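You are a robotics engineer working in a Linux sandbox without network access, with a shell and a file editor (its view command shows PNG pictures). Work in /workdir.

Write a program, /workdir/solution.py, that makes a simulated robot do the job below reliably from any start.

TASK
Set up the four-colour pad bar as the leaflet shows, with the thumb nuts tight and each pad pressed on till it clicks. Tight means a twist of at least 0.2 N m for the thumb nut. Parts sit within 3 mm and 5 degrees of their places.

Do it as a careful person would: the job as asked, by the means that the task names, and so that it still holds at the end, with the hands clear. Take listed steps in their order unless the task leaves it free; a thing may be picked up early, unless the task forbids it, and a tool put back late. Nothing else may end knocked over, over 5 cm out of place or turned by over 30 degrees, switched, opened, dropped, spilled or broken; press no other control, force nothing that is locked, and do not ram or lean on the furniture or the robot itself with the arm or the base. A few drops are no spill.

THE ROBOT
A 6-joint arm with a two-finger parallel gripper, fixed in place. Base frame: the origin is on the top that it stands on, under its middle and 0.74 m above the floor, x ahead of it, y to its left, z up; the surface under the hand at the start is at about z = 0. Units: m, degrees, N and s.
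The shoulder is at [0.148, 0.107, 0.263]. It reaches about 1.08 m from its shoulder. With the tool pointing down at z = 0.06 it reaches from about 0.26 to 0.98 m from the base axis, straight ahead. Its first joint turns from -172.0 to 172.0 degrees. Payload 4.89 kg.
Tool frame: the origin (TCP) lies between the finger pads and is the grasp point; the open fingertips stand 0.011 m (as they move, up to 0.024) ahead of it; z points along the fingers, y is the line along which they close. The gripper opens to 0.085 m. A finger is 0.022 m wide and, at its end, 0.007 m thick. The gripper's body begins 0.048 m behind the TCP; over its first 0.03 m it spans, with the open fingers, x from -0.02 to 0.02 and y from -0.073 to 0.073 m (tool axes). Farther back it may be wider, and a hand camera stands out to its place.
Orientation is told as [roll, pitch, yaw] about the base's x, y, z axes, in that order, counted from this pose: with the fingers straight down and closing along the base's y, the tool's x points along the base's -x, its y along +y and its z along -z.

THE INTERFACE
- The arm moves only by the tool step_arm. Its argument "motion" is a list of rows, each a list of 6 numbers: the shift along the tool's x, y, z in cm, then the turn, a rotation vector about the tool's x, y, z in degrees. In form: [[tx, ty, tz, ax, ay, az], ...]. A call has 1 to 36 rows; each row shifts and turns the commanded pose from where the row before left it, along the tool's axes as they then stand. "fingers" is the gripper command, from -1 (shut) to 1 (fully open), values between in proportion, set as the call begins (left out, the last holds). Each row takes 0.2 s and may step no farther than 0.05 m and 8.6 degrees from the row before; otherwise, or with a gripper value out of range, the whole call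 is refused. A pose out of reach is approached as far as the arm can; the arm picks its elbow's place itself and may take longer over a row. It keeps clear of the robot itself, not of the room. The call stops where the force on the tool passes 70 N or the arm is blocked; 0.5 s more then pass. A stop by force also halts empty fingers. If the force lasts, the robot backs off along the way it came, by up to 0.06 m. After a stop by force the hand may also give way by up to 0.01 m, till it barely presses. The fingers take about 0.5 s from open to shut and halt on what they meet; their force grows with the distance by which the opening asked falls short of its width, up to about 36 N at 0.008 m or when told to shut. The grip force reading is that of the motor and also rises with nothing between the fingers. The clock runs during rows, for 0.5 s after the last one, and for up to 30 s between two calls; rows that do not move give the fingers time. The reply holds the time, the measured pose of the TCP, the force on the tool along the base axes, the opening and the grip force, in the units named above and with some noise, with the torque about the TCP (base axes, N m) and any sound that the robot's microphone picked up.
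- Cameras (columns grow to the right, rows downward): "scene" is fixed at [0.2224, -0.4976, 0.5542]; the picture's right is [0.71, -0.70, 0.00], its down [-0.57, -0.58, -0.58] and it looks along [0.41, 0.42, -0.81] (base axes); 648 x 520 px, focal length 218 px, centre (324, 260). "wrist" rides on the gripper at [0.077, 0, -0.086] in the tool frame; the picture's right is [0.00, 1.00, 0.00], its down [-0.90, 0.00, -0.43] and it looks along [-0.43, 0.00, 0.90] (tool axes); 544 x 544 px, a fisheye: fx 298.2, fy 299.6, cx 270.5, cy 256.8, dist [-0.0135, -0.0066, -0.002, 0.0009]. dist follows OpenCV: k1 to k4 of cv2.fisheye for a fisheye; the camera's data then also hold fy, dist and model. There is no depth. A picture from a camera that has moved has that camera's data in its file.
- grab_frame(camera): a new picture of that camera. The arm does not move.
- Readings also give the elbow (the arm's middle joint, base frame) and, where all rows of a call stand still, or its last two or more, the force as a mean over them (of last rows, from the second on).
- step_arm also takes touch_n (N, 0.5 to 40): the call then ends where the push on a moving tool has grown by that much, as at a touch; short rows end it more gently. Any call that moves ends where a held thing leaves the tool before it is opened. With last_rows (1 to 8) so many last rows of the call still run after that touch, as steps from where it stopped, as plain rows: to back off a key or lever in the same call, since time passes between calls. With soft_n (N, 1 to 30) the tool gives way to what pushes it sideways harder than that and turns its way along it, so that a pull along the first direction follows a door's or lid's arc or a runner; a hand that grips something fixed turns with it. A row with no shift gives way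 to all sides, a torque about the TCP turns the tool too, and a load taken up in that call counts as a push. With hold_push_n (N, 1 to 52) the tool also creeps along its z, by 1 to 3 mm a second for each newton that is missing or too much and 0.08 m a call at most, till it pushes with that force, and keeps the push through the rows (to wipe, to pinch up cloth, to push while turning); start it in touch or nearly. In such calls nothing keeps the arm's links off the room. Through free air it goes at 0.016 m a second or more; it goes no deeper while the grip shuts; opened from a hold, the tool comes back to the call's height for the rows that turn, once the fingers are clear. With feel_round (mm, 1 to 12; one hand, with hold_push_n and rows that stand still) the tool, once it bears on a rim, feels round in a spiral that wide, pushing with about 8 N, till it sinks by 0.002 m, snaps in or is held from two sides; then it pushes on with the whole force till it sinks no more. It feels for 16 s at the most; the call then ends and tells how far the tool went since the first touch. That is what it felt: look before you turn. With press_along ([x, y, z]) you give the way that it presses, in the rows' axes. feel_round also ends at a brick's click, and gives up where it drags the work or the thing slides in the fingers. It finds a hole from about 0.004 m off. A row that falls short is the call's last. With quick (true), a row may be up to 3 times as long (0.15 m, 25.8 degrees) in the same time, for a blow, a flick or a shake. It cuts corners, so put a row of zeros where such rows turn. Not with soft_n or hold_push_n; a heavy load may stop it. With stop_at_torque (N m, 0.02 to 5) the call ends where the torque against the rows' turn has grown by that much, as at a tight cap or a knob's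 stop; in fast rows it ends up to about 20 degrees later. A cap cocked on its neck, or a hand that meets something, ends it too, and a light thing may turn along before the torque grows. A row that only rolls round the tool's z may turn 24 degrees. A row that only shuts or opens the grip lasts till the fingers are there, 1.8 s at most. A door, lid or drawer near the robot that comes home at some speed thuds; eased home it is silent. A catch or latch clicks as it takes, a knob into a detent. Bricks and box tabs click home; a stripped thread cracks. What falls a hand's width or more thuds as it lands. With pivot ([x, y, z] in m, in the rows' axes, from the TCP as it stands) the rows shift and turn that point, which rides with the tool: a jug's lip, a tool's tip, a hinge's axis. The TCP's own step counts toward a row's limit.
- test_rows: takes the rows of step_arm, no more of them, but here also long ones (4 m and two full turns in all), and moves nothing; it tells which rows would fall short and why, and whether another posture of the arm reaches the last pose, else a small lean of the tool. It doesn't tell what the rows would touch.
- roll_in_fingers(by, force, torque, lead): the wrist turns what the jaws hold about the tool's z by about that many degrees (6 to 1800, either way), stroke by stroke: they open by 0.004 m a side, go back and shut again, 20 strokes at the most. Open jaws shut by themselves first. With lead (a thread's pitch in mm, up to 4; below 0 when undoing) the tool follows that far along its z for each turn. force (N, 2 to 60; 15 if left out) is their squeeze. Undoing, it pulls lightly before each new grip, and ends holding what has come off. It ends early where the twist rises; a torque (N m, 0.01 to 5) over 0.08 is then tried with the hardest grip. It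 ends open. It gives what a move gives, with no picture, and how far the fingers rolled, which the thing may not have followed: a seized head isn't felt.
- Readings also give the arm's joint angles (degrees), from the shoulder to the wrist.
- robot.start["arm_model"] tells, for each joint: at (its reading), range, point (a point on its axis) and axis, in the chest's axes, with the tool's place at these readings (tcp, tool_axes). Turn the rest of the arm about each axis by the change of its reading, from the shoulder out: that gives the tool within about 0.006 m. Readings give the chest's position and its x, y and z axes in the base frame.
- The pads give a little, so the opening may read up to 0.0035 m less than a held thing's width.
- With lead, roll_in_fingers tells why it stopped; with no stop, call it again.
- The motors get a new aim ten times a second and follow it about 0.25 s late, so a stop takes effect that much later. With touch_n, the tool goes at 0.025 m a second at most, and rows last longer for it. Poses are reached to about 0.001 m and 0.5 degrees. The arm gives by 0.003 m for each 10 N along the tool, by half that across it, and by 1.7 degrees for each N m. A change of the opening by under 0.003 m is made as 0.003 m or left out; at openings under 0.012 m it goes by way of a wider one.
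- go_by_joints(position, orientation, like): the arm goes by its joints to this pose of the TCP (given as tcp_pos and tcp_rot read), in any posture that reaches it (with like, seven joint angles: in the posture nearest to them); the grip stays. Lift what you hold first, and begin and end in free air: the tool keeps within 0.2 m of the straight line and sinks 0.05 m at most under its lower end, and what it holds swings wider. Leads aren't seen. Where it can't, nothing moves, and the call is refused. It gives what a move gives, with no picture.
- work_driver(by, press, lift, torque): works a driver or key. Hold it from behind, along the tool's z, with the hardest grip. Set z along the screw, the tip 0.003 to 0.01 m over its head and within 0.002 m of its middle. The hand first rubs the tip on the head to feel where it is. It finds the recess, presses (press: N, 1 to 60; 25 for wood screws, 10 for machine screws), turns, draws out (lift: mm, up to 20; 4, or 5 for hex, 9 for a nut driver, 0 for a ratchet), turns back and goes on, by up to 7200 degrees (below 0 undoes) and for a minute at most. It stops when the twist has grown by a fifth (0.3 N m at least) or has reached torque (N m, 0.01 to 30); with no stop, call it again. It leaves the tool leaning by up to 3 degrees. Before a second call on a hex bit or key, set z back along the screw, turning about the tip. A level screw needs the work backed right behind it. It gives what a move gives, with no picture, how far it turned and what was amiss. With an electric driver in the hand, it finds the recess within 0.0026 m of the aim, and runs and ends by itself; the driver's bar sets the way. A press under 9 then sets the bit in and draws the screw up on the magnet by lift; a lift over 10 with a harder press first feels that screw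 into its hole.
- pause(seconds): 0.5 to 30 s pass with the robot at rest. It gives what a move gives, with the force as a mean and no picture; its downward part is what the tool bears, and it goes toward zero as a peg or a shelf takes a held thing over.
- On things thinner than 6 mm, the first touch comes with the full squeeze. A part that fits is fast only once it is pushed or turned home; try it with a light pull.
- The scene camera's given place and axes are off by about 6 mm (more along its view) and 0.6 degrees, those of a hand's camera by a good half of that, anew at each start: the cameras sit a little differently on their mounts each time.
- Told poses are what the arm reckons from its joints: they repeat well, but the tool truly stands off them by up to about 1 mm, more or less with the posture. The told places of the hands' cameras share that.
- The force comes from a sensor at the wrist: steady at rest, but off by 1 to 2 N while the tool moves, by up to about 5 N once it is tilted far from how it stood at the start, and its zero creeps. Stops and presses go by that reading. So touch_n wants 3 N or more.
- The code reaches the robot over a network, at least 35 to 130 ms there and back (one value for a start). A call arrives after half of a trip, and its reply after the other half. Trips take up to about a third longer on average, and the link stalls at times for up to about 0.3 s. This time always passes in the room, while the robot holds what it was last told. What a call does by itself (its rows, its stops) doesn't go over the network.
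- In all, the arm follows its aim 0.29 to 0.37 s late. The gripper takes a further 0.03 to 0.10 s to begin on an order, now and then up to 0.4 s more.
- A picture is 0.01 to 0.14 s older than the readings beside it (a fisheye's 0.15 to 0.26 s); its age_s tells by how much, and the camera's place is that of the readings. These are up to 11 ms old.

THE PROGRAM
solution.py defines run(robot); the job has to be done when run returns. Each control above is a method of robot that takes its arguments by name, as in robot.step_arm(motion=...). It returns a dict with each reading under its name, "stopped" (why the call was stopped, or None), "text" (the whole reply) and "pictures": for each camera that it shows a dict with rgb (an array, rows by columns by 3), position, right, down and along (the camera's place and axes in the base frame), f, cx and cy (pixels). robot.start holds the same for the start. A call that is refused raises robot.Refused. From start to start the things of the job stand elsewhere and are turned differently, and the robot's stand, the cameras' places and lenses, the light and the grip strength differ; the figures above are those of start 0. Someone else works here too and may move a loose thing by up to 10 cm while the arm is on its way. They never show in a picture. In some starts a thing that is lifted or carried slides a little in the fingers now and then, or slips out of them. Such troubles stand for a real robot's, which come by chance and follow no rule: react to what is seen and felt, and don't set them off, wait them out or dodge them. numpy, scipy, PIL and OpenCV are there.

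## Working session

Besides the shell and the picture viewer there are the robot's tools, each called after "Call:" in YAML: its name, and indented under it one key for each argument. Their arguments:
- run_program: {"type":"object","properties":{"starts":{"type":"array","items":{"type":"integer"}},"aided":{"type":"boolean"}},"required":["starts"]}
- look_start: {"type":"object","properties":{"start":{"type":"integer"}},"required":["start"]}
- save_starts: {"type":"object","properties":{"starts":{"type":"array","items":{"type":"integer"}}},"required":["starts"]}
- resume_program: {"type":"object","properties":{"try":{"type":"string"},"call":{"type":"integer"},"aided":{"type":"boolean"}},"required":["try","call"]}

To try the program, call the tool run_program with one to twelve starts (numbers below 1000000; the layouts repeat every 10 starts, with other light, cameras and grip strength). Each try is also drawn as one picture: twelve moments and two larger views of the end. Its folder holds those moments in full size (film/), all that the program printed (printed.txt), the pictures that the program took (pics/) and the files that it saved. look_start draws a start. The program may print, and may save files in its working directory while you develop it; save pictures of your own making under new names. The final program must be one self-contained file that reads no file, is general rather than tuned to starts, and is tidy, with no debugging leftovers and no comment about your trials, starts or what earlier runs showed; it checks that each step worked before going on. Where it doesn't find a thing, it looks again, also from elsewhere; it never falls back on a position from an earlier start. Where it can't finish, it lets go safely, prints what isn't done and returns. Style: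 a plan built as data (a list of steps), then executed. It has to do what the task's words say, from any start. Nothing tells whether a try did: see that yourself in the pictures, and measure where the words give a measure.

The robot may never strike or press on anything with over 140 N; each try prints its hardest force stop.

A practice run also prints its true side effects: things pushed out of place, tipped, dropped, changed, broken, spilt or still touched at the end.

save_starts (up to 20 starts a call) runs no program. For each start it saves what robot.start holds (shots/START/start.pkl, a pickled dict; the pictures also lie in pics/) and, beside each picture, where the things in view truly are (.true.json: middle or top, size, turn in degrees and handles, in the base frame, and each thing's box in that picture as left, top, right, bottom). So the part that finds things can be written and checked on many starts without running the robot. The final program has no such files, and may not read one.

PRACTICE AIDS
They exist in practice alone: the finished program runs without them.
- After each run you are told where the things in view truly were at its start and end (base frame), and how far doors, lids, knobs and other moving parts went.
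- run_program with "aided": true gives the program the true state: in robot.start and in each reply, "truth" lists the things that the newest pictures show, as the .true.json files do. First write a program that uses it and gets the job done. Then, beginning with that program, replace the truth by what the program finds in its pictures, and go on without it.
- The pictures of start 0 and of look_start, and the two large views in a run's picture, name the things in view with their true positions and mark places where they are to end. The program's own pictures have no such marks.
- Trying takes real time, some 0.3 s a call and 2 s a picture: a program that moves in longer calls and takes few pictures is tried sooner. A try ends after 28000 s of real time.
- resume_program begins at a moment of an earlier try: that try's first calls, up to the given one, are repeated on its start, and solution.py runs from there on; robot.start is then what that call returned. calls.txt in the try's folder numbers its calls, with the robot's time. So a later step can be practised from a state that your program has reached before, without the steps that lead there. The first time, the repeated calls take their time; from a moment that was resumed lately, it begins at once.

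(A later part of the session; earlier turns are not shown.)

```bash
cd /workdir && cat src/d_fit.py src/e_find.py
```

```text
# ---------------------------------------------------------------- fitting a shape to pictures

ON_TABLE = (0.01, 0.01, 0, 0, 0, 10)  # how free a pose is along and about x, y and z
Edges = namedtuple("Edges", "points normals pixels weights")
FAR_REACH = 8  # pixels; beyond it only an edge between two colours can be told from others


def model_edges(view, thing):
    """Points on the edges that a camera sees of a thing, in its frame: (points, directions, inner colour, weight)."""
    shape, to_own = thing.shape, inv(thing.pose)
    eye = apply(to_own, view.eye)
    spacing = max(3 * norm(eye) / view.focal[0], 0.0008)
    groups = []
    for solid, colour in shape.outlines:
        corners = apply(to_own, view.silhouette(apply(thing.pose, solid)))
        points, ways = along_loop(corners, spacing / 2 if colour == "upright" else spacing)
        keep = np.ones(len(points), bool)
        if colour == "upright":
            keep = points[:, 2] < solid[:, 2].max() - 0.004
        elif shape.kind == "holder":  # its sides mirror the table
            keep = points[:, 2] > shape.height - 1e-5
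        groups.append((points[keep], ways[keep], colour, 0.5 if colour == "metal" else 1.0))
    for rim in shape.rims:
        points, ways = along_loop(rim, spacing)
        side_shows = np.sum(np.cross(ways, UP) * (eye - points), 1) > 0
        if eye[2] > rim[0, 2]:
            groups.append((points[side_shows], ways[side_shows], None, 0.5))
            if not shape.outlines:
                groups.append((points[~side_shows], ways[~side_shows], None, 1.0))
    groups += [(*along_loop(hole, spacing / 2), None, 1.0) for hole in shape.holes if eye[2] > hole[0, 2]]
    return [group for group in groups if len(group[0])]


def hidden(eye, points, shape):
    """Which points a shape's solids hide from the eye, all in the shape's frame."""
    result = np.zeros(len(points), bool)
    for planes in shape.planes:
        start = points @ planes[:, :3].T + planes[:, 3] + 0.0002
        rate = (eye - points) @ planes[:, :3].T + 1e-12
        crossing = -start / rate
        enters = np.where(rate < 0, crossing, 0).max(1)
        result |= np.maximum(enters, 0) < np.where(rate > 0, crossing, 1).min(1)
    return result


def match_edges(view, thing, reach, free):
    """Looks across each model edge, up to reach pixels either way, for the edge in the picture."""
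    found = [(np.zeros((0, 3)), np.zeros((0, 2)), np.zeros((0, 2)), np.zeros(0))]
    offsets = np.arange(-2 * reach - 4, 2 * reach + 5) / 2
    for points, ways, colour, weight in model_edges(view, thing):
        if reach > FAR_REACH and colour not in view.colours:
            continue
        pixels = view.project(apply(thing.pose, points))
        tangents = view.project(apply(thing.pose, points + 1e-4 * ways)) - pixels
        tangents /= norm(tangents, axis=1, keepdims=True) + 1e-12
        normals = tangents[:, ::-1] * [-1, 1]
        lines = pixels[:, None] + normals[:, None] * offsets[:, None]
        profile = sum(sample(view.rgb, lines + tangents[:, None] * step) for step in (-1, 0, 1)) / 3
        slope = norm(profile[:, 6:-2] - profile[:, 2:-6], axis=2) / 2
        score = slope * np.exp(-0.5 * (offsets[4:-4] / reach) ** 2)
        if colour in view.colours:
            inside = sample(view.colours[colour], lines)
            score *= 0.1 + np.clip(inside[:, :-8] - inside[:, 8:], 0, 1)
        elif colour:  # bright steel is full of reflections, so the edge is the one with even ground outside it
            light = sample(view.light, lines)
            score *= np.exp(-4 * abs(light[:, 8:] - np.median(light[:, -4:], axis=1, keepdims=True)))
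        peaks = np.pad((slope[:, 1:-1] >= slope[:, :-2]) & (slope[:, 1:-1] > slope[:, 2:]), ((0, 0), (1, 1)))
        best = np.clip(np.argmax(score * peaks, 1), 1, slope.shape[1] - 2)
        rows = np.arange(len(points))
        before, at, after = (slope[rows, best + k] for k in (-1, 0, 1))
        offset = offsets[4 + best] + 0.25 * (before - after) / np.minimum(before - 2 * at + after, -1e-6)
        strength = np.clip((score * peaks)[rows, best] / 12, 0, 1)
        weights = weight * strength * (strength > 0.15)
        shown = (sample(free, lines).min(1) > 0) & ~hidden(apply(inv(thing.pose), view.eye), points, thing.shape)
        found.append([x[shown] for x in (points, normals, pixels + normals * np.clip(offset, -reach, reach)[:, None], weights)])
    return Edges(*(np.concatenate(column) for column in zip(*found)))


def nudge(pose, change, axes=np.eye(4)):
    """A pose shifted and turned about its own origin, along and about the given axes."""
    frame = placed(axes, pose[:3, 3])
    return frame @ shift(*change[:3]) @ turn(*change[3:]) @ inv(frame) @ pose


def fit_all(views, things, freedom=ON_TABLE, reaches=(6, 3, 2), axes=np.eye(4), others=(), mount_freedom=(0,) * 6):
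    """Moves things, and if allowed the camera on its mount, till the models' edges lie on those seen.

    Returns the moved things and for each the share of its edge points that found their edge.
    """
    things = [Thing(thing.shape, thing.pose) for thing in things]
    scale = np.concatenate([*[freedom] * len(things), mount_freedom])
    frees = [view.without(others) for view in views]
    total = np.zeros(len(scale))

    def levers(points, pull, frame):
        return np.hstack([pull @ frame[:3, :3], np.radians(np.cross(points - frame[:3, 3], pull)) @ frame[:3, :3]])

    for reach in reaches:
        matches = [(view, k, match_edges(view, thing, reach, free))
                   for view, free in zip(views, frees) for k, thing in enumerate(things)]
        for _ in range(4):
            normal, gradient, hits = np.eye(len(scale)), -total, [[] for _ in things]
            for view, k, edges in matches:
                points = apply(things[k].pose, edges.points)
                across = np.sum(edges.normals * (view.project(points + 1e-5 * np.eye(4, 3)[:, None]) - edges.pixels), 2)
                miss, pull = across[3], (across[:3] - across[3]).T / 1e-5
                rows = np.zeros((len(miss), len(scale)))
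                rows[:, 6 * k:6 * k + 6] = levers(points, pull, placed(axes, things[k].pose[:3, 3]))
                rows[:, -6:] = -levers(points, pull, view.pose)
                rows *= scale
                weighted = rows.T * edges.weights / (1 + (4 * miss / reach) ** 2)
                normal, gradient = normal + weighted @ rows, gradient - weighted @ miss
                hits[k].extend((abs(miss) < 1) & (edges.weights > 0))
            step = np.linalg.solve(normal, gradient)
            total += step
            *changes, camera = (step * scale).reshape(-1, 6)
            for thing, change in zip(things, changes):
                thing.pose = nudge(thing.pose, change, axes)
            for view in views:
                view.pose = nudge(view.pose, camera, view.pose)
    return things, [np.sum(h) / max(len(h), 12) for h in hits]


def fit(views, thing, reaches=None, **options):
    """Fits one thing; unless told otherwise, it may lie about a centimetre off."""
    widest = 0.011 * views[0].focal[0] / norm(thing.middle - views[0].eye)
    things, support = fit_all(views, [thing], reaches=reaches or [*np.geomspace(widest, 2, 4).round().astype(int), 2], **options)
    return things[0], support[0]


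# ---------------------------------------------------------------- finding things in pictures

LYING_LEAN, LYING_AXIS = 97.0, 0.0233  # a pad on its side: its lean and the height of its foot's middle


def grid(middle, half, cell, z=0.0):
    steps = np.arange(-half, half, cell)
    return np.stack([*np.meshgrid(middle[0] + steps, middle[1] + steps), np.full((len(steps),) * 2, z)], -1)


def stencil(length, width, angle, cell, border):
    """Weights that reward a filled rectangle (a disc, if there is no length) in empty surroundings."""
    half = int((np.hypot(length, width) / 2 + border) / cell) + 2
    x, y = np.meshgrid(*[np.arange(-half, half + 1) * cell] * 2)
    c, s, _ = toward(angle)
    outside = np.maximum(abs(c * x + s * y) - length / 2, abs(c * y - s * x) - width / 2) if length else np.hypot(x, y) - width / 2
    inner, outer = outside < 0, (outside > border / 3) & (outside < border)
    return (inner / inner.sum() - outer / outer.sum()).astype(np.float32)


def best_places(evidence, places, length, width, border, least, most):
    """The poses at which a stencil fits the evidence best."""
    cell = places[0, 1, 0] - places[0, 0, 0]
    if evidence.sum() * cell ** 2 < 0.3 * width * max(length, width):
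        return []
    angles = np.arange(0, 180, min(10, 1.5 / length)) if length else [0]
    scores = np.array([cv2.filter2D(evidence, -1, stencil(length, width, a, cell, border)) for a in angles])
    best, poses = scores.max(0), []
    while len(poses) < most and best.max() > least:
        row, column = np.unravel_index(best.argmax(), best.shape)
        poses.append(shift(*places[row, column, :2]) @ turn(z=angles[scores[:, row, column].argmax()]))
        cv2.circle(best, (int(column), int(row)), int(0.9 * width / cell), 0, -1)
    return poses


def darkness(view, points, around):
    """How much darker the picture is at some points than at others."""
    spots, ground = (sample(view.light, view.project(p)) for p in (points, around))
    return np.median(ground) - spots.mean()


def hole_contrast(view, thing):
    """How dark a thing's holes are against the face around them."""
    values = []
    for hole in thing.shape.holes:
        middle = hole.mean(0)
        inside, around = (apply(thing.pose, middle + k * (hole - middle)) for k in (0.5, 1.9))
        values.append(darkness(view, inside, around))
    return np.mean(values)


def in_sight(view, thing, free):
    """The share of a thing, with a margin around it, that a picture shows."""
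    reach = thing.corners - thing.middle
    return sample(free, view.project(thing.corners + 0.005 * reach / norm(reach, axis=1, keepdims=True))).mean()


def coloured_part(view, thing, grow=0):
    """The pixels that should have a thing's own colour."""
    shape = thing.shape
    mask = view.mask(apply(thing.pose, shape.body[4:] if shape.kind == "holder" else shape.body), grow)
    if shape.kind == "pad" and apply(inv(thing.pose), view.eye)[2] < PAD_FOOT:
        mask &= 1 - view.mask(apply(thing.pose, shape.solids[1]), -grow)
    for hole in shape.holes:
        mask &= 1 - view.mask(apply(thing.pose, hole), -grow)
    return mask


def likeness(view, thing, free):
    """How well a picture bears a thing out, up to 1: its colour should fill its outline and end there."""
    colour = view.colours[thing.shape.colour]
    inside = (coloured_part(view, thing, -1) & free) > 0
    around = (view.mask(thing.corners, 5) > view.mask(thing.corners, 2)) & (free > 0)
    if inside.sum() < 20 or around.sum() < 20:
        return 0.0
    return colour[inside].mean() - colour[around].mean()


def find_bar(view):
    """The bar as a single picture shows it, or None."""
    places = grid(view.eye + view.pose[:3, 2] * 0.4 * view.eye[2], 0.7, 0.004, 0.012)
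    evidence = 0.5 + 0.5 * (view.colours["steel"] - view.colours["table"]) * view.open
    for pose in best_places(sample(evidence, view.project(places)), places, 0.37, 0.109, 0.03, 0.45, 3):
        bar, _ = fit([view], Thing(BAR, pose), reaches=(8, 4, 2))
        if in_sight(view, bar, view.open) > 0.6 and likeness(view, bar, view.open) > 0.55:
            return bar
    return None


def facing_front(views, bar):
    """The bar, turned and shifted so that its studs lie on the dark marks of their feet, and how dark those are."""
    feet = [(station_frame(colour), x) for colour in COLOURS for x in (STUD_X, PIN_X)]
    poses = np.array([bar.pose @ turn(z=end) @ shift(x, y) for end in (0, 180)
                      for x in np.arange(-0.03, 0.03, 0.002) for y in np.arange(-0.01, 0.01, 0.002)])
    marks = np.zeros(len(poses))
    for sign, radius in ((-1, 0.002), (1, 0.010)):
        points = np.vstack([apply(frame, ring(radius, 0.003, x, n=8)) for frame, x in feet])
        marks += sign * np.mean([sample(view.light, view.project(apply_each(poses, points))).mean(1) for view in views], 0)
    return Thing(BAR, poses[marks.argmax()]), marks.max()


def find_leaflet(views, bar):
    """The leaflet on its stand behind the bar, or None."""
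    foot = np.stack(np.meshgrid(np.linspace(-0.2, 0.2, 9), 0, (0.012, 0.03)), -1).reshape(-1, 3)
    sides = np.stack(np.meshgrid((-1, 1), 0, np.linspace(0.02, 0.2, 6)), -1).reshape(-1, 3)
    paper = apply(turn(x=-28), np.vstack([foot, sides * [0.2, 1, 1]]))
    beside = np.vstack([apply(turn(x=90), foot), apply(turn(x=-28), sides * [0.225, 1, 1])])
    turns = [turn(z=angle) for angle in range(-21, 22, 3)]
    poses = np.array([bar.pose @ shift(x, y) @ turned for x in np.arange(-0.3, 0.3, 0.015)
                      for y in np.arange(0.09, 0.3, 0.012) for turned in turns])
    score = np.zeros(len(poses))
    for sign, points in ((1, paper), (-1, beside)):
        places = apply_each(poses, points)
        score += sign * np.mean([sample(view.colours["steel"] * view.open, view.project(places)).mean(1) for view in views], 0)
    return Thing(LEAFLET, poses[score.argmax()]) if score.max() > 0.2 else None


def lying(shape, middle, direction):
    """The pose of a pad that lies on its side with its tip in a direction."""
    pose = turn(z=direction) @ turn(y=LYING_LEAN)
    foot = middle - pose[:3, 2] * (shape.height + PAD_FOOT) * 0.45
    return placed(pose, [foot[0], foot[1], LYING_AXIS])


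def settle(view, shape, pose, free):
    """The best fit of a shape near a rough pose: which end of a plate has the holes, how a pad lies."""
    thing, support = fit([view], Thing(shape, pose))
    if shape.is_plate:
        ends = [thing, Thing(shape, thing.pose @ turn(z=180))]
        return fit([view], max(ends, key=lambda end: hole_contrast(view, end)), reaches=(3, 2))[0]
    if shape.kind == "pad":
        if support > 0.75 and likeness(view, thing, free) > 0.97:
            return thing
        tries = [Thing(shape, lying(shape, pose[:3, 3], angle)) for angle in range(0, 360, 20)]
        tries.sort(key=lambda t: -likeness(view, t, free))
        fits = [fit([view], t, freedom=(0.01, 0.01, 0, 0, 0, 30)) for t in tries[:3]]
        return max([(thing, support + 0.05)] + fits, key=lambda pair: likeness(view, pair[0], free) + 0.5 * pair[1])[0]
    return thing


def sightings(view, shape, known):
    """Whatever in a picture might be a loose part of this shape, other than the known things."""
    free = view.without(known)
    middle = view.eye + view.pose[:3, 2] * 0.4 * view.eye[2]
    places = grid(middle, min(0.4, 1.2 * view.eye[2]), 0.003 if shape.is_plate else 0.002,
                  shape.height * (0.55 if shape.kind == "pad" else 1))
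    evidence = sample(view.colours[shape.colour] * free, view.project(places))
    size = (PLATE_LENGTH if shape.is_plate else 0, 0.04 if shape.kind == "pad" else shape.width)
    for pose in best_places(evidence, places, *size, 0.012, 0.45, 7 if shape in (HOLDER, NUT) else 3):
        part = settle(view, shape, pose, free)
        holed = not shape.holes or hole_contrast(view, part) > 0.1
        if holed and in_sight(view, part, view.open) > 0.85 and likeness(view, part, free) > 0.8:
            yield part


def find_parts(views, wanted, known):
    """Loose parts that the pictures agree on, other than the known things; wanted tells how many of each shape."""
    parts = []
    for shape, count in wanted.items():
        for view in views:
            if sum(part.shape is shape for part in parts) >= count:
                break
            for part in sightings(view, shape, known + parts):
                witnesses = [other for other in views if in_sight(other, part, other.open) > 0.85]
                part, _ = fit(witnesses, part, reaches=(4, 2))
                alone = all(other.distance([part.middle]) > 0.004 for other in known + parts)
                if alone and np.median([likeness(other, part, other.open) for other in witnesses]) > 0.75:
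                    parts.append(part)
    return parts
```

```bash
cd /workdir && cat src/f_arm.py src/g_bench.py
```

```text
# ---------------------------------------------------------------- the arm

SHOULDER = np.array([0.06, 0.0, 0.263])
SIDE_OFFSET, KNUCKLE_OFFSET, WRIST_BACK = 0.134, 0.100, 0.242
MOST_STRETCH, MOST_SPIN, LEAST_RADIUS = 0.803, 166.0, 0.27
FULL_OPENING = 0.085
STILL = [0.0] * 6
Posture = namedtuple("Posture", "spin stretch radius wrist knuckle side")


class Setback(Exception):
    """Something did not go as it should, so that the step has to be tried afresh."""


def pointing_down(position, facing):
    """The tool's pose with the fingers straight down and the camera toward a heading."""
    return shift(*position) @ turn(z=facing) @ turn(x=180)


def raised(pose, height):
    return shift(z=height) @ pose


def unspun(position, along):
    """The tool's pose with the last joint at zero, and the direction of the elbow's axis."""
    wrist = position - WRIST_BACK * along - SHOULDER
    side = toward(heading(wrist) + 90 - np.degrees(np.arcsin(min(SIDE_OFFSET / norm(wrist[:2]), 1))))
    inward = np.cross(side, along)
    inward /= norm(inward)
    pose = shift(*position)
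    pose[:3, :3] = np.array([inward, np.cross(along, inward), along]).T
    return pose, side


def posture(tool):
    """How the arm stands when the tool is at a pose."""
    zero, side = unspun(tool[:3, 3], tool[:3, 2])
    wrist, knuckle = apply(zero, [[0, 0, -WRIST_BACK], [KNUCKLE_OFFSET, 0, -WRIST_BACK]])
    spin = heading(zero[:3, :3].T @ tool[:3, 0])
    return Posture(spin, norm(knuckle - SIDE_OFFSET * side - SHOULDER), apart(wrist, SHOULDER), wrist, knuckle, side)


def in_reach(tool):
    stand = posture(tool)
    return abs(stand.spin) < MOST_SPIN and stand.stretch < MOST_STRETCH and stand.radius > LEAST_RADIUS


def within_reach(tool):
    """The nearest pose that the arm reaches, along the line from its base and about the tool's axis."""
    outward = toward(heading(tool[:3, 3] - SHOULDER))
    for _ in range(100):
        stand = posture(tool)
        if stand.radius > LEAST_RADIUS + 0.04 and stand.stretch < MOST_STRETCH - 0.005:
            break
        tool = shift(*outward * (0.01 if stand.radius < 0.5 else -0.01)) @ tool
    return tool @ turn(z=np.clip(stand.spin, 2 - MOST_SPIN, MOST_SPIN - 2) - stand.spin)


def way(start, goal, step=0.035, swing=7.0):
    """Poses from start to goal, evenly and gently, round the arm's base and without winding up its last joint."""
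    spins = posture(start).spin, posture(goal).spin
    rotation = turn_between(start, goal)
    direct = abs(spins[1] - spins[0]) < 45 and norm(rotation) < 45
    keep_off = min(apart(start[:3, 3], SHOULDER), apart(goal[:3, 3], SHOULDER), 0.4)

    def pose_at(share):
        position = (1 - share) * start[:3, 3] + share * goal[:3, 3]
        position += toward(heading(position - SHOULDER)) * max(keep_off - apart(position, SHOULDER), 0)
        if direct:
            return placed(start @ turn(*rotation * share), position)
        along = (1 - share) * start[:3, 2] + share * goal[:3, 2]
        return unspun(position, along / norm(along))[0] @ turn(z=(1 - share) * spins[0] + share * spins[1])

    shares = np.linspace(0, 1, 2 if apart(start[:3, 3], goal[:3, 3]) < 0.03 and direct else 25)
    poses = [pose_at(share) for share in shares]
    efforts = [max(norm(a[:3, 3] - b[:3, 3]) / step, norm(turn_between(a, b)) / swing) + 1e-9 for a, b in zip(poses, poses[1:])]
    count = int(np.ceil(sum(efforts)))
    paces = np.cumsum([0.5] + [1.0] * (count - 1) + [0.5] if count > 1 else [1.0])
    return [pose_at(share) for share in np.interp(paces * sum(efforts) / paces[-1], np.cumsum([0] + efforts), shares)]


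def way_through(start, goals):
    return [pose for a, b in zip([start, *goals], goals) for pose in way(a, b)]


def rows_along(start, poses):
    return [[*(100 * (inv(a) @ b)[:3, 3]).tolist(), *turn_between(a, b).tolist()] for a, b in zip([start] + poses, poses)]


class Arm:
    """The robot's controls in terms of poses."""

    def __init__(self, robot):
        self.robot, self.heard = robot, ""
        self.take(robot.start)
        self.pose, self.landings = self.reading, 0

    def take(self, reply):
        """Notes a reply's readings and gives the reason for which the call stopped, if it did."""
        self.reply, self.gap = reply, reply["finger_gap"]
        self.reading = shift(*reply["tcp_pos"])
        self.reading[:3, :3] = Rotation.from_euler("xyz", reply["tcp_rot"], degrees=True).as_matrix()
        self.reading = self.reading @ turn(y=180)
        self.force = np.array(reply.get("mean force", reply["wrist_force"]))
        self.heard += " ".join(line for line in reply["text"].splitlines() if line.startswith("heard"))
        return reply.get("stopped")

    def follow(self, poses, **options):
        """Runs through poses, in as many calls as it takes, and tells why it stopped, if it did.

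        The arm lands a little beside its aim each time, so the aim is reckoned from the readings of several moves.
        """
        rows, stop = rows_along(self.pose, poses) + [STILL] * 2, None
        for first in range(0, len(rows), 36):
            stop = self.take(self.robot.step_arm(motion=rows[first:first + 36], **options))
            trace(self, options)
            if stop:
                break
        aim = poses[-1]
        if stop or "hold_push_n" in options:
            aim, self.landings = raised(aim, self.reading[2, 3] - aim[2, 3]), 0
        off, swing = (inv(aim) @ self.reading)[:3, 3], turn_between(aim, self.reading)
        note("agree", off * 1000, swing) if norm(off) > 0.0015 or norm(swing) > 0.8 else None
        self.landings = 0 if norm(off) > 0.0015 or norm(swing) > 0.8 else min(self.landings + 1, 4)
        self.pose = aim @ shift(*off / (self.landings + 1)) @ turn(*swing / (self.landings + 1))
        return stop

    def go(self, *goals, **options):
        """Moves freely through some poses."""
        stop = self.follow(way_through(self.pose, goals), **options)
        miss = norm((self.pose - goals[-1])[:3, 3])
        if stop or miss > 0.01:
            raise Setback(stop or f"a move fell short by {miss:.3f} m")
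        if miss > 0.001:
            self.follow(way(self.pose, goals[-1]))

    def feel_down(self, height, force, step=0.004):
        """Lowers the tool by a height unless it meets something first; tells how much of the height is left."""
        goal = raised(self.pose, -height)
        self.follow(way(self.pose, goal, step), touch_n=force)
        return self.pose[2, 3] - goal[2, 3]

    def press(self, force, poses, **options):
        """Runs through poses while the tool pushes downward."""
        return self.follow(poses, hold_push_n=force, press_along=(-self.pose[2, :3]).tolist(), **options)

    def fingers(self, opening):
        self.follow([self.pose], fingers=finger_command(opening))

    def roll(self, **options):
        stop = self.take(self.robot.roll_in_fingers(**options))
        trace(self, {})
        self.pose, self.landings = self.reading, 0
        return stop

    def can_go(self, *goals):
        """Whether the arm gets through some poses without meeting the robot or the end of a joint."""
        poses = way_through(self.pose, goals)
        some = poses[::-(len(poses) // 36 + 1)][::-1]
        return "would fall short" not in self.robot.test_rows(motion=rows_along(self.pose, some))

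    def view(self, mount):
        return View(self.robot.grab_frame(camera="wrist")["pictures"]["wrist"], mount, self.gap)


def finger_command(opening):
    return float(np.clip(2 * opening / FULL_OPENING - 1, -1, 1))


@lru_cache
def hand_model(millimetres):
    """For an opening: points on the fingers and on the rest of the hand, and the whole as a shape."""
    solids = hand_solids(millimetres / 1000) + [box(0.075, 0.06, -0.13, -0.07, 0.0675), rod(0.046, -0.19, -0.08, n=8)]
    fingers = np.vstack([surface(solid, 0.004) for solid in solids[:2]])
    return fingers, np.vstack([surface(solid, 0.015) for solid in solids[2:]]), Shape("hand", solids)


def clearance(tool, opening, things, load=None):
    """How near the hand, the wrist and a load (a thing in the tool's frame) come to some things and the table."""
    fingers, rest, hand = hand_model(round(1000 * opening))
    stand = posture(tool)
    joints = np.array([stand.wrist, stand.knuckle, stand.knuckle + 0.03 * stand.side, stand.knuckle - SIDE_OFFSET * stand.side])
    rest = apply(tool, rest)
    points = np.vstack([apply(tool, fingers), rest])
    if load:
        points = np.vstack([points, apply(tool @ load.pose, load.shape.skin)])
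    gaps = [0.05, rest[:, 2].min() - 0.003, joints[:, 2].min() - 0.07]
    for thing in things:
        if apart(thing.middle, tool[:3, 3]) < thing.shape.radius + 0.15 + 0.3 * norm(tool[:2, 2]):
            gaps.append(thing.distance(points))
        gaps.append(thing.distance(joints, 0.12) - 0.07)
        if thing.shape is BAR:
            gaps.append(Thing(hand, tool).distance(apply(thing.pose, BAR_TIPS)) - 0.004)
    return min(gaps)


# ---------------------------------------------------------------- what is known of the table

SURVEY_HEIGHT, TRAVEL_HEIGHT, TABLE_CELL = 0.33, 0.09, 0.005
SWERVES = ((0, 0), (0, 0.15), (0.15, 0), (0.15, 0.15), (0, 0.3), (0.3, 0), (0.3, 0.3))  # after the start and before the goal
MOUNT_FREEDOM = (0.004,) * 3 + (0.5,) * 3


class Bench:
    """The things on the table, as the hand's camera has seen them."""

    def __init__(self, arm):
        self.arm, self.mount = arm, CAMERA_MOUNT
        self.bar = self.places = self.table = self.last_seen = None
        self.fixtures = [Thing(PEDESTAL, np.eye(4))]
        self.loose, self.fitted, self.stations = [], {}, {}

    def things(self, but=None):
        return [thing for thing in self.fixtures + self.loose + list(self.fitted.values()) if thing is not but]

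    def known(self, but=None):
        """The things that may be masked in a picture."""
        return [thing for thing in self.things(but) if thing.shape not in (PEDESTAL, WALL)]

    def view(self):
        return self.arm.view(self.mount)

    def route(self, goal, load=None, opening=0.0, beyond=()):
        """Stops on a way up, across and down to a pose, as low as is safe, or None. It may swerve toward the bar.

        The arm must also be able to go on through the poses beyond.
        """
        start, gap, things = self.arm.pose, max(self.arm.gap, opening), self.things()
        lowest = max(start[2, 3], goal[2, 3], TRAVEL_HEIGHT if apart(start[:3, 3], goal[:3, 3]) > 0.03 else 0)
        margin = np.clip(min(clearance(pose, gap, things, load) for pose in (start, goal)) - 0.002, 0.002, 0.015)
        middle = self.bar.middle if self.bar else start[:3, 3]
        for swerves in SWERVES:
            for height in np.arange(lowest, max(lowest, SURVEY_HEIGHT) + 0.01, 0.03):
                up, over = (raised(pose, height - pose[2, 3]) for pose in (start, goal))
                out, back = (within_reach(shift(*toward(heading(middle - pose[:3, 3])) * length) @ pose) if length or height > 0.2 else pose
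                             for pose, length in zip((up, over), swerves))
                stops = [up] * bool(swerves[0]) + [out, back] + [over] * bool(swerves[1])
                if all(clearance(pose, gap, things, load) > margin for pose in way_through(stops[0], stops[1:])):
                    stops = [pose for pose, before in zip(stops, [start] + stops) if differ(pose, before) and differ(pose, goal)] + [goal]
                    if self.arm.can_go(*stops, *beyond):
                        return stops
                    break
        return None

    def travel(self, goal, load=None, opening=None):
        stops = self.route(goal, load, opening or 0.0)
        if not stops:
            raise Setback("there is no free way for the arm")
        self.arm.go(*stops, **({} if opening is None else {"fingers": finger_command(opening)}))

    def look_down(self, position, facing):
        """A picture from a place, or from as near to it as the arm can get."""
        instead = self.bar.middle + 0.2 * UP if self.bar else self.arm.pose[:3, 3]
        for share in (0, 0.2, 0.4, 0.7, 1):
            goal = within_reach(pointing_down((1 - share) * np.array(position) + share * instead, facing))
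            stops = self.route(goal, opening=FULL_OPENING)
            if stops:
                self.arm.go(*stops, fingers=finger_command(FULL_OPENING))
                break
        return self.view()

    def look_along_bar(self, places, height):
        """Pictures from places in the bar's frame, out with the camera toward its back and home with it toward its front."""
        back = heading(self.bar.pose[:, 1])
        return [self.look_down(apply(self.bar.pose, [x, y, height]), back + side)
                for side, order in ((0, 1), (180, -1)) for x, y in places(side)[::order]]

    def overview(self):
        return self.look_along_bar(lambda side: [(x, -0.06) for x in (-0.27, 0, 0.27)], SURVEY_HEIGHT)

    def find_bar(self):
        """Finds the bar in the start's pictures or else from round about, and checks it from above."""
        def candidates():
            yield find_bar(View(self.arm.robot.start["pictures"]["scene"]))
            yield find_bar(self.look_down([*self.arm.pose[:2, 3], SURVEY_HEIGHT], heading(self.arm.pose[:, 0])))
            for bearing in (0, -50, -100, -150, 50, 100, 150):
                yield find_bar(self.look_down(SHOULDER * [1, 1, 0] + 0.55 * toward(bearing) + UP * SURVEY_HEIGHT, bearing + 180))

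        for bar in filter(None, candidates()):
            if 0.25 < apart(bar.middle, SHOULDER) < 1.0:
                view = self.look_down([*bar.middle[:2], SURVEY_HEIGHT], heading(SHOULDER - bar.middle))
                bar = find_bar(view)
                bar, marks = facing_front([view], bar) if bar else (None, 0)
                note("bar marks", marks)
                if marks > 0.12:
                    return bar
        raise Setback("the bar was not found")

    def calibrate(self, views, things, reaches):
        """Finds how the camera truly sits on the hand."""
        things, support = fit_all(views, things, reaches=reaches, mount_freedom=MOUNT_FREEDOM)
        self.mount = inv(views[0].tool) @ views[0].pose
        note("mount", (self.mount - CAMERA_MOUNT)[:3, 3] * 1000, turn_between(CAMERA_MOUNT, self.mount), np.array(support))
        return things

    def survey(self):
        """Finds the bar, the leaflet, the free table and the parts, and measures the camera and the studs."""
        self.bar = self.find_bar()
        views = self.overview()
        spacers = [next(chain(*(sightings(view, shape, [self.bar]) for view in views)), None) for shape in SPACERS.values()]
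        self.calibrate(views, [*filter(None, spacers)], (8, 6, 3, 2))
        self.bar, _ = facing_front(views, fit(views, self.bar, (6, 3, 2))[0])
        self.fixtures = [self.fixtures[0], Thing(WALL, self.bar.pose), self.bar, *filter(None, [find_leaflet(views, self.bar)])]
        self.loose = find_parts(views, KIT, self.known())
        self.map_table(views)

        stations = [station_frame(colour)[0, 3] for colour in COLOURS]
        close = self.look_along_bar(lambda side: [(x, 0.02 if side else -0.04) for x in stations], 0.13)
        plates = [part for part in self.loose if part.shape.is_plate]
        target = min(plates, key=lambda part: abs(apart(part.middle, SHOULDER) - 0.55) + (part.shape is HOLDER), default=self.bar)
        near = [self.look_down(target.middle + UP * height, heading(SHOULDER - target.middle) + angle)
                for angle, height in ((-135, 0.12), (-45, 0.17), (45, 0.12), (135, 0.17))]
        studs, _ = fit(close, Thing(STUDS, self.bar.pose), reaches=(6, 4, 2))
        studs, *fits = self.calibrate(close + near + views, [studs] + plates, (4, 3, 2, 2))
        for part, better in zip([self.bar] + plates, [studs] + fits):
            part.pose = better.pose
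        for k, colour in enumerate(COLOURS):
            local, support = fit([close[k], close[-1 - k]], studs, freedom=(0.001, 0.001, 0, 0, 0, 0), reaches=(2, 2))
            note(colour, "station", (inv(studs.pose) @ local.pose)[:2, 3] * 1000, support)
            self.stations[colour] = local.pose @ station_frame(colour)

    def map_table(self, views):
        """For each place, how far it lies inside the table that is bare but for the bar and the parts."""
        self.places = grid(self.bar.middle, 0.8, TABLE_CELL)
        votes = sum(sample((view.colours["table"] - 0.6) * view.without(self.known()), view.project(self.places)) for view in views)
        bare = cv2.medianBlur((votes > 0).astype(np.uint8), 5)
        for thing in [self.bar] + self.loose:
            outline = cv2.convexHull(self.cells(thing.corners).round().astype(np.int32))
            cv2.polylines(cv2.fillConvexPoly(bare, outline, 1), [outline], True, 1, 7)
        self.table = cv2.distanceTransform(bare, cv2.DIST_L2, 5) * TABLE_CELL

    def cells(self, points):
        return (np.atleast_2d(points) - self.places[0, 0])[:, :2] / TABLE_CELL

    def inside_table(self, points):
        return sample(self.table, self.cells(points))

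    def missing(self):
        """How many parts of each shape are not accounted for."""
        counts = {shape: count - sum(thing.shape is shape for thing in self.things()) for shape, count in KIT.items()}
        return {shape: count for shape, count in counts.items() if count > 0}

    def update(self, view, chief=None):
        """Checks the loose parts that a picture shows well, above all the chief one, and finds those that have moved."""
        for part in list(self.loose):
            free = view.without([thing for thing in self.known(part) if apart(thing.middle, part.middle) < 0.09])
            slant = apart(part.middle, view.eye) / view.eye[2]
            if part is chief or slant < 0.9 and in_sight(view, part, view.open) > 0.9 and in_sight(view, part, free) > 0.7:
                better, support = fit([view], part)
                alike = likeness(view, better, free)
                if part is chief:
                    note("look", part.shape.name, (better.middle - part.middle) * 1000, support, alike)
                if alike > 0.75 and support > 0.4:
                    part.pose = better.pose
                elif part is chief or likeness(view, part, free) < 0.4:
                    note("gone", part.shape.name, part.middle, support, alike)
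                    self.loose.remove(part)
                    self.last_seen = part.middle
        self.loose += find_parts([view], self.missing(), self.known())

    def parts(self, shape):
        """The loose parts of a shape; looks for them if none is known, first where one was last seen."""
        def searches():
            near, self.last_seen = self.last_seen, None
            if near is not None:
                yield [self.look_down([*near[:2], 0.25], heading(SHOULDER - near) + angle) for angle in (-80, 80)]
            yield self.overview()
            yield self.look_along_bar(lambda side: [(x, -0.17 if side else 0.03) for x in (-0.4, -0.2, 0, 0.2, 0.4)], 0.24)

        looks = searches()
        while not any(part.shape is shape for part in self.loose):
            views = next(looks, None)
            if views is None:
                raise Setback(f"no {shape.name} was found")
            self.loose += find_parts(views, self.missing(), self.known())
        return [part for part in self.loose if part.shape is shape]
```

```bash
cd /workdir && cat src/h_handle.py
```

```text
# ---------------------------------------------------------------- ways to take a part

Grip = namedtuple("Grip", "tool opening frame cost")  # frame: level under the part when that is set down
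FINGER_HALF, LEAST_CLEARANCE, SQUEEZE = 0.011, 0.0015, 0.012
SLANTS = (0, 10, -10, 20, -20, 30, -28, 40, 50)
RIGHTING_SLANTS, RIGHTING_LEAN = (75, 70, 80), 14


def is_lying(part):
    return lean(part.pose) > 45


def finger_pose(frame, width, spot, floor, tilt):
    """The tool pose that pinches a spot at some height over a level frame, with the fingers just clear of a floor.

    The camera is toward the frame's x, and a tilt above zero raises it.
    """
    sine, cosine = abs(np.sin(np.radians(tilt))), np.cos(np.radians(tilt))
    inset = min((spot - floor) / (sine + cosine), FINGER_HALF)
    aside = (FINGER_HALF - inset) * min(abs(tilt) / 45, 1)
    depth = (spot - floor - (FINGER_HALF - aside) * sine) / cosine
    return frame @ shift(z=spot) @ turn(x=180) @ turn(y=tilt) @ shift(np.sign(tilt) * aside, 0, depth - tip_reach(width))


def strain(tool):
    """How much a pose is to be avoided for being near the end of the arm's range."""
    stand = posture(tool)
    return abs(stand.spin) / 400 + 30 * max(stand.stretch - 0.77, 0) + 20 * max(0.33 - stand.radius, 0)


def grips(part, tilts=(0,), slides=(0, 0.012, -0.012), righting=False):
    """The ways to take a part, the best first: with the tool tilted and, on a plate, slid from its middle."""
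    shape, frame = part.shape, part.pose
    facings, floors, spot = (0, 180), (0.0015,), 0.007
    if shape.is_plate:
        floors = (0.0015, 0.0075) if shape.height > 0.01 else floors
    elif not is_lying(part):
        facings = range(0, 360, 15)
    elif not righting:
        foot = apply(part.pose, [0, 0, PAD_FOOT / 2])
        frame, floors, spot = shift(*foot[:2]) @ turn(z=heading(part.pose[:, 2])), (0.01,), foot[2]
    found = []
    for facing, slide, floor, tilt in product(facings, slides if shape.is_plate else (0,), floors, tilts):
        tool = finger_pose(frame @ shift(slide) @ turn(z=facing), shape.width, max(spot, floor + 0.004), floor, tilt)
        if tool[2, 2] < -0.3 and in_reach(tool):
            level = frame @ turn(z=facing) @ shift(PAD_RADIUS) @ turn(y=-RIGHTING_LEAN) @ shift(-PAD_RADIUS) if righting else frame
            cost = abs(tilt - tilts[0]) / 15 + 60 * abs(slide) + 200 * floor + 0.5 * (shape.is_plate and facing > 0) + strain(tool)
            found += [Grip(tool, shape.width + 0.016, level, cost), Grip(tool, shape.width + 0.007, level, cost + 1)]
    return sorted(found, key=lambda grip: grip.cost)


def presses(plate_part):
    """The ways to set the shut fingertips on the middle of a plate, the best first."""
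    top = apply(plate_part.pose, [0, 0, plate_part.shape.height])
    found = []
    for bearing, tilt, spin in product(range(0, 360, 30), (0, 15, 25, 35, 45), (90, -90)):
        tool = turn(z=heading(top - SHOULDER) + bearing) @ turn(y=-tilt) @ turn(z=spin) @ turn(x=180)
        tips = apply(tool, hand_model(0)[0])
        tool = placed(tool, top - tips[tips[:, 2] < tips[:, 2].min() + 1e-4].mean(0))
        if in_reach(tool):
            found.append(Grip(tool, 0.0, plate_part.pose, tilt / 15 + strain(tool)))
    return sorted(found, key=lambda grip: grip.cost)


def clear_grips(candidates, things):
    """Those grips that keep clear of other things, with the roomier ones moved forward."""
    waiting = []
    for grip in candidates:
        while waiting and waiting[0].cost <= grip.cost:
            yield waiting.pop(0)
        room = clearance(grip.tool, grip.opening, things)
        if room > LEAST_CLEARANCE:
            waiting.append(grip._replace(cost=grip.cost + 300 * max(0.008 - room, 0)))
            waiting.sort(key=lambda other: other.cost)
    yield from waiting


def hover(tool, part):
    return raised(tool, part.corners[:, 2].max() + 0.035)


def room_around(part, things):
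    """How near a part comes to other things."""
    skin = apply(part.pose, part.shape.skin)
    return min([0.05] + [thing.distance(skin) for thing in things
                         if apart(thing.middle, part.middle) < thing.shape.radius + part.shape.radius + 0.05])


def at_rest(part):
    """A part as it settles when it is let go on the table."""
    if part.shape.kind == "pad" and is_lying(part):
        return Thing(part.shape, shift(*part.pose[:2, 3], LYING_AXIS) @ turn(z=heading(part.pose[:, 2])) @ turn(y=LYING_LEAN))
    return Thing(part.shape, shift(*part.pose[:2, 3]) @ turn(z=heading(part.pose[:, 0])))


def awkwardness(part):
    return abs(apart(part.middle, SHOULDER) - 0.58)


# ---------------------------------------------------------------- taking and moving parts

class Handler:
    """Picks, carries and sets down loose parts."""

    def __init__(self, arm, bench):
        self.arm, self.bench = arm, bench
        self.load = None  # the held part, in the tool's frame
        self.sighted = None  # where the picture taken at the grip put it, and how well it fitted
        self.spoilt = []  # tool poses at which the fingers met something

    def choose(self, part, candidates, move=np.zeros(3)):
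        """The best of some grips that is clear and that the arm can get to, and on by a move, or None."""
        fresh = [grip for grip in candidates if all(differ(grip.tool, tool, 0.005, 8) for tool in self.spoilt)]
        tried = []
        for grip in clear_grips(fresh, self.bench.things(part)):
            if len(tried) < 12 and all(differ(grip.tool, tool, 0.03, 8) for tool in tried):
                if self.bench.route(hover(grip.tool, part), None, grip.opening, (grip.tool, shift(*move) @ grip.tool)):
                    return grip
                tried.append(grip.tool)
        return None

    def approach(self, part, grip):
        """Looks at a part from just above and gives the tool's pose for the grip, as the part now lies."""
        bench, on_part, tool = self.bench, inv(part.pose) @ grip.tool, grip.tool
        for _ in range(3):
            aim = tool
            bench.travel(hover(aim, part), opening=grip.opening)
            view = bench.view()
            bench.update(view, part)
            keep_picture(view, [part], "look" if part in bench.loose else "gone")
            tool = part.pose @ on_part
            if part not in bench.loose or norm(turn_between(aim, tool)) > 30:
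                raise Setback(f"the {part.shape.name} does not lie as it was thought to")
            if clearance(tool, grip.opening, bench.things(part)) < LEAST_CLEARANCE / 3 or not in_reach(tool):
                raise Setback(f"the way to the {part.shape.name} is not clear")
            if not differ(tool, aim, 0.008, 10):
                break
        return tool

    def pick(self, part, grip):
        """Takes a part, measures how it sits in the fingers and lifts it a little."""
        arm, bench, shape = self.arm, self.bench, part.shape
        tool = self.approach(part, grip)
        height = part.corners[:, 2].max() + 0.008
        arm.go(raised(tool, height))
        if arm.feel_down(height, 5) > 0.002:
            self.spoilt.append(tool)
            raise Setback(f"the fingers met something on the way to the {shape.name}")
        arm.fingers(shape.width - SQUEEZE)
        view = bench.view()
        seen, support = fit([view], part)
        keep_picture(view, [seen], "grip")
        note("gripped", (inv(view.tool) @ seen.pose - inv(tool) @ part.pose)[:3, 3] * 1000, support, likeness(view, seen, view.open), arm.gap)
        if is_lying(part):  # the silicone gives, so that its outline is no guide
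            seen, support = part, likeness(view, part, view.open)
        if not self.holds(shape) or support < 0.45:
            arm.fingers(grip.opening)
            raise Setback(f"the fingers did not shut on the {shape.name} as they should")
        bench.loose.remove(part)
        self.load = Thing(shape, inv(view.tool) @ seen.pose)
        self.sighted = self.sight(view, self.load.pose)
        arm.go(raised(arm.pose, 0.02))

    def holds(self, shape):
        return -(0.009 if shape.kind == "pad" else 0.0045) < self.arm.gap - shape.width < 0.002

    def sight(self, view, guess):
        """The pose in the tool's frame, near a guess, that fits a picture of the held part best, and how well."""
        shape = self.load.shape
        freedom = (0.005, 0.0003, 0.003, 0, 5, 0) if shape.is_plate else (0.002, 0.0003, 0.001, 0, 1, 0)
        seen, support = fit([view], Thing(shape, view.tool @ guess), (5, 3, 2, 2), freedom=freedom, axes=view.tool)
        return inv(view.tool) @ seen.pose, support

    def check_load(self):
        """Measures how far the held part has slid in the fingers and takes that into account."""
        load, (before, support_before) = self.load, self.sighted
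        if not self.holds(load.shape):
            raise Setback(f"the {load.shape.name} has slipped out")
        view = self.bench.view()
        pose, support = self.sight(view, before)
        if support < 0.8 * support_before:
            slides = product((0, -0.005, 0.005), (0, 0.005, 0.01), (0, -7, 7))
            others = (self.sight(view, nudge(before, (x, 0, z, 0, pitch, 0))) for x, z, pitch in slides)
            pose, support = max([(pose, support + 0.05), *others], key=lambda pair: pair[1])
        keep_picture(view, [Thing(load.shape, view.tool @ pose)], "hand")
        note("in hand", (pose - before)[:3, 3] * 1000, turn_between(before, pose), support, support_before, self.arm.gap)
        if differ(pose, before, 0.001, 1.0) and support > 0.35:
            note("SLID")
            load.pose, self.sighted = pose @ inv(before) @ load.pose, (pose, support)

    def release(self):
        """Opens the fingers a little and draws them up; gives the part as it was left."""
        part = Thing(self.load.shape, self.arm.pose @ self.load.pose)
        self.load = None
        self.arm.fingers(part.shape.width + 0.012)
        self.arm.go(raised(self.arm.pose, part.corners[:, 2].max() - part.corners[:, 2].min() + 0.035))
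        return part

    def free_spots(self, near):
        """Roomy places on the table that the arm reaches with ease, well apart and the nearest first."""
        bench, given = self.bench, []
        spots = bench.places[::4, ::4].reshape(-1, 3)
        spots = spots[(abs(norm((spots - SHOULDER)[:, :2], axis=1) - 0.6) < 0.2) & (bench.inside_table(spots).ravel() > 0.07)]
        for room, spot in product((0.07, 0.052), sorted(spots, key=lambda spot: apart(spot, near))):
            if all(apart(spot, other) > 0.05 for other in given):
                if min(thing.distance([spot + 0.003 * UP], 0.1) for thing in bench.things()) > room:
                    given.append(spot)
                    yield spot

    def restings(self, level):
        """Tool poses that set the load down on a free spot; level is the frame that is to lie on the table."""
        bench, load = self.bench, self.load
        for spot in islice(self.free_spots(self.arm.pose[:3, 3]), 20):
            tools = sorted(filter(in_reach, (shift(*spot) @ turn(z=angle) @ inv(level) for angle in range(0, 360, 20))), key=strain)
            clear = (tool for tool in tools if clearance(tool, load.shape.width + 0.012, bench.things(), load) > 0.008)
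            yield from islice((tool for tool in islice(clear, 3) if bench.route(raised(tool, 0.065), load, beyond=(tool,))), 1)

    def set_down(self, level):
        """Puts the load on a free spot of the table."""
        arm, bench = self.arm, self.bench
        for tool in islice(self.restings(level), 3):
            bench.travel(raised(tool, 0.065), self.load)
            if 0.001 < arm.feel_down(0.075, 4) < 0.028:
                bench.loose.append(at_rest(self.release()))
                return
            arm.go(raised(tool, 0.065))
        raise Setback(f"there is no room to put the {self.load.shape.name} down")

    def relocate(self, part, righting=False):
        """Carries a part to a free spot, standing it up on the way if asked; tells whether there was a way."""
        slides = (0, 0.012, -0.012, 0.024, -0.024)
        grip = self.choose(part, grips(part, RIGHTING_SLANTS if righting else SLANTS, slides, righting))
        if not grip:
            return False
        note("RELOCATE", part.shape.name, part.middle, righting, "tilt", lean(grip.tool), grip.cost)
        level = inv(part.pose) @ grip.frame
        self.pick(part, grip)
        self.set_down(self.load.pose @ level)
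        return True

    def drag_ways(self, part):
        """Straight ways over the table on which a plate gets to where it is easy to grip, the shortest first."""
        things = self.bench.things(part)
        room, inside, ways = room_around(part, things), min(self.bench.inside_table(part.middle) - 0.005, 0.06), []
        for angle in range(0, 360, 15):
            for length in np.arange(0.01, 0.32, 0.01):
                moved = Thing(part.shape, shift(*toward(angle) * length) @ part.pose)
                if room_around(moved, things) < min(room - 0.0003, 0.008) or self.bench.inside_table(moved.middle) < inside:
                    break
                if awkwardness(moved) < 0.27 and any(clearance(grip.tool, grip.opening, things) > 0.008 for grip in grips(moved, slides=(0,))):
                    ways.append(toward(angle) * length)
                    break
        return sorted(ways, key=norm)

    def drag(self, part):
        """Draws a plate over the table under the fingertips; tells whether there was a way."""
        arm, things, candidates = self.arm, self.bench.things(part), presses(part)
        for move in self.drag_ways(part)[:8]:
            path = [shift(*move * share) for share in np.linspace(0.2, 1, 5)]
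            clear = [press for press in candidates
                     if all(in_reach(moved @ press.tool) and clearance(moved @ press.tool, 0, things) > 0.004 for moved in path)]
            press = self.choose(part, clear, move)
            if press:
                break
        else:
            return False
        note("DRAG", part.shape.name, part.middle, move, "tilt", lean(press.tool))
        arm.go(raised(self.approach(part, press), 0.015))
        if abs(arm.feel_down(0.025, 4) - 0.01) > 0.005:
            raise Setback(f"the fingertips did not come to rest on the {part.shape.name}")
        start = arm.pose
        arm.press(8, [start] * 3 + way(start, shift(*move) @ start, 0.012))
        part.pose = shift(*(arm.pose - start)[:2, 3]) @ part.pose
        arm.go(raised(arm.pose, 0.05))
        return True

    def bring_in(self, part):
        """Gets a part a step nearer to where it can be gripped from straight above; tells whether there was a way."""
        if is_lying(part):
            return self.relocate(part, righting=True) or self.relocate(part)
        return self.relocate(part) or part.shape.is_plate and self.drag(part)

    def obtain(self, shape, suits):
        """Takes a part of some shape from straight above, in a grip that suits."""
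        bench = self.bench
        for _ in range(6):
            parts = sorted(bench.parts(shape), key=awkwardness)
            choices = [(self.choose(part, [grip for grip in grips(part) if suits(part, grip)]), part) for part in parts if not is_lying(part)]
            choices = [choice for choice in choices if choice[0]]
            if choices:
                grip, part = min(choices, key=lambda choice: choice[0].cost + apart(choice[1].middle, bench.bar.middle))
                return self.pick(part, grip)
            neighbours = sorted((other for other in bench.loose if other not in parts), key=lambda other: apart(other.middle, parts[0].middle))
            if not any(map(self.bring_in, parts)) and not any(map(self.relocate, neighbours[:3])):
                break
        raise Setback(f"there is no way to grip the {shape.name}")
```

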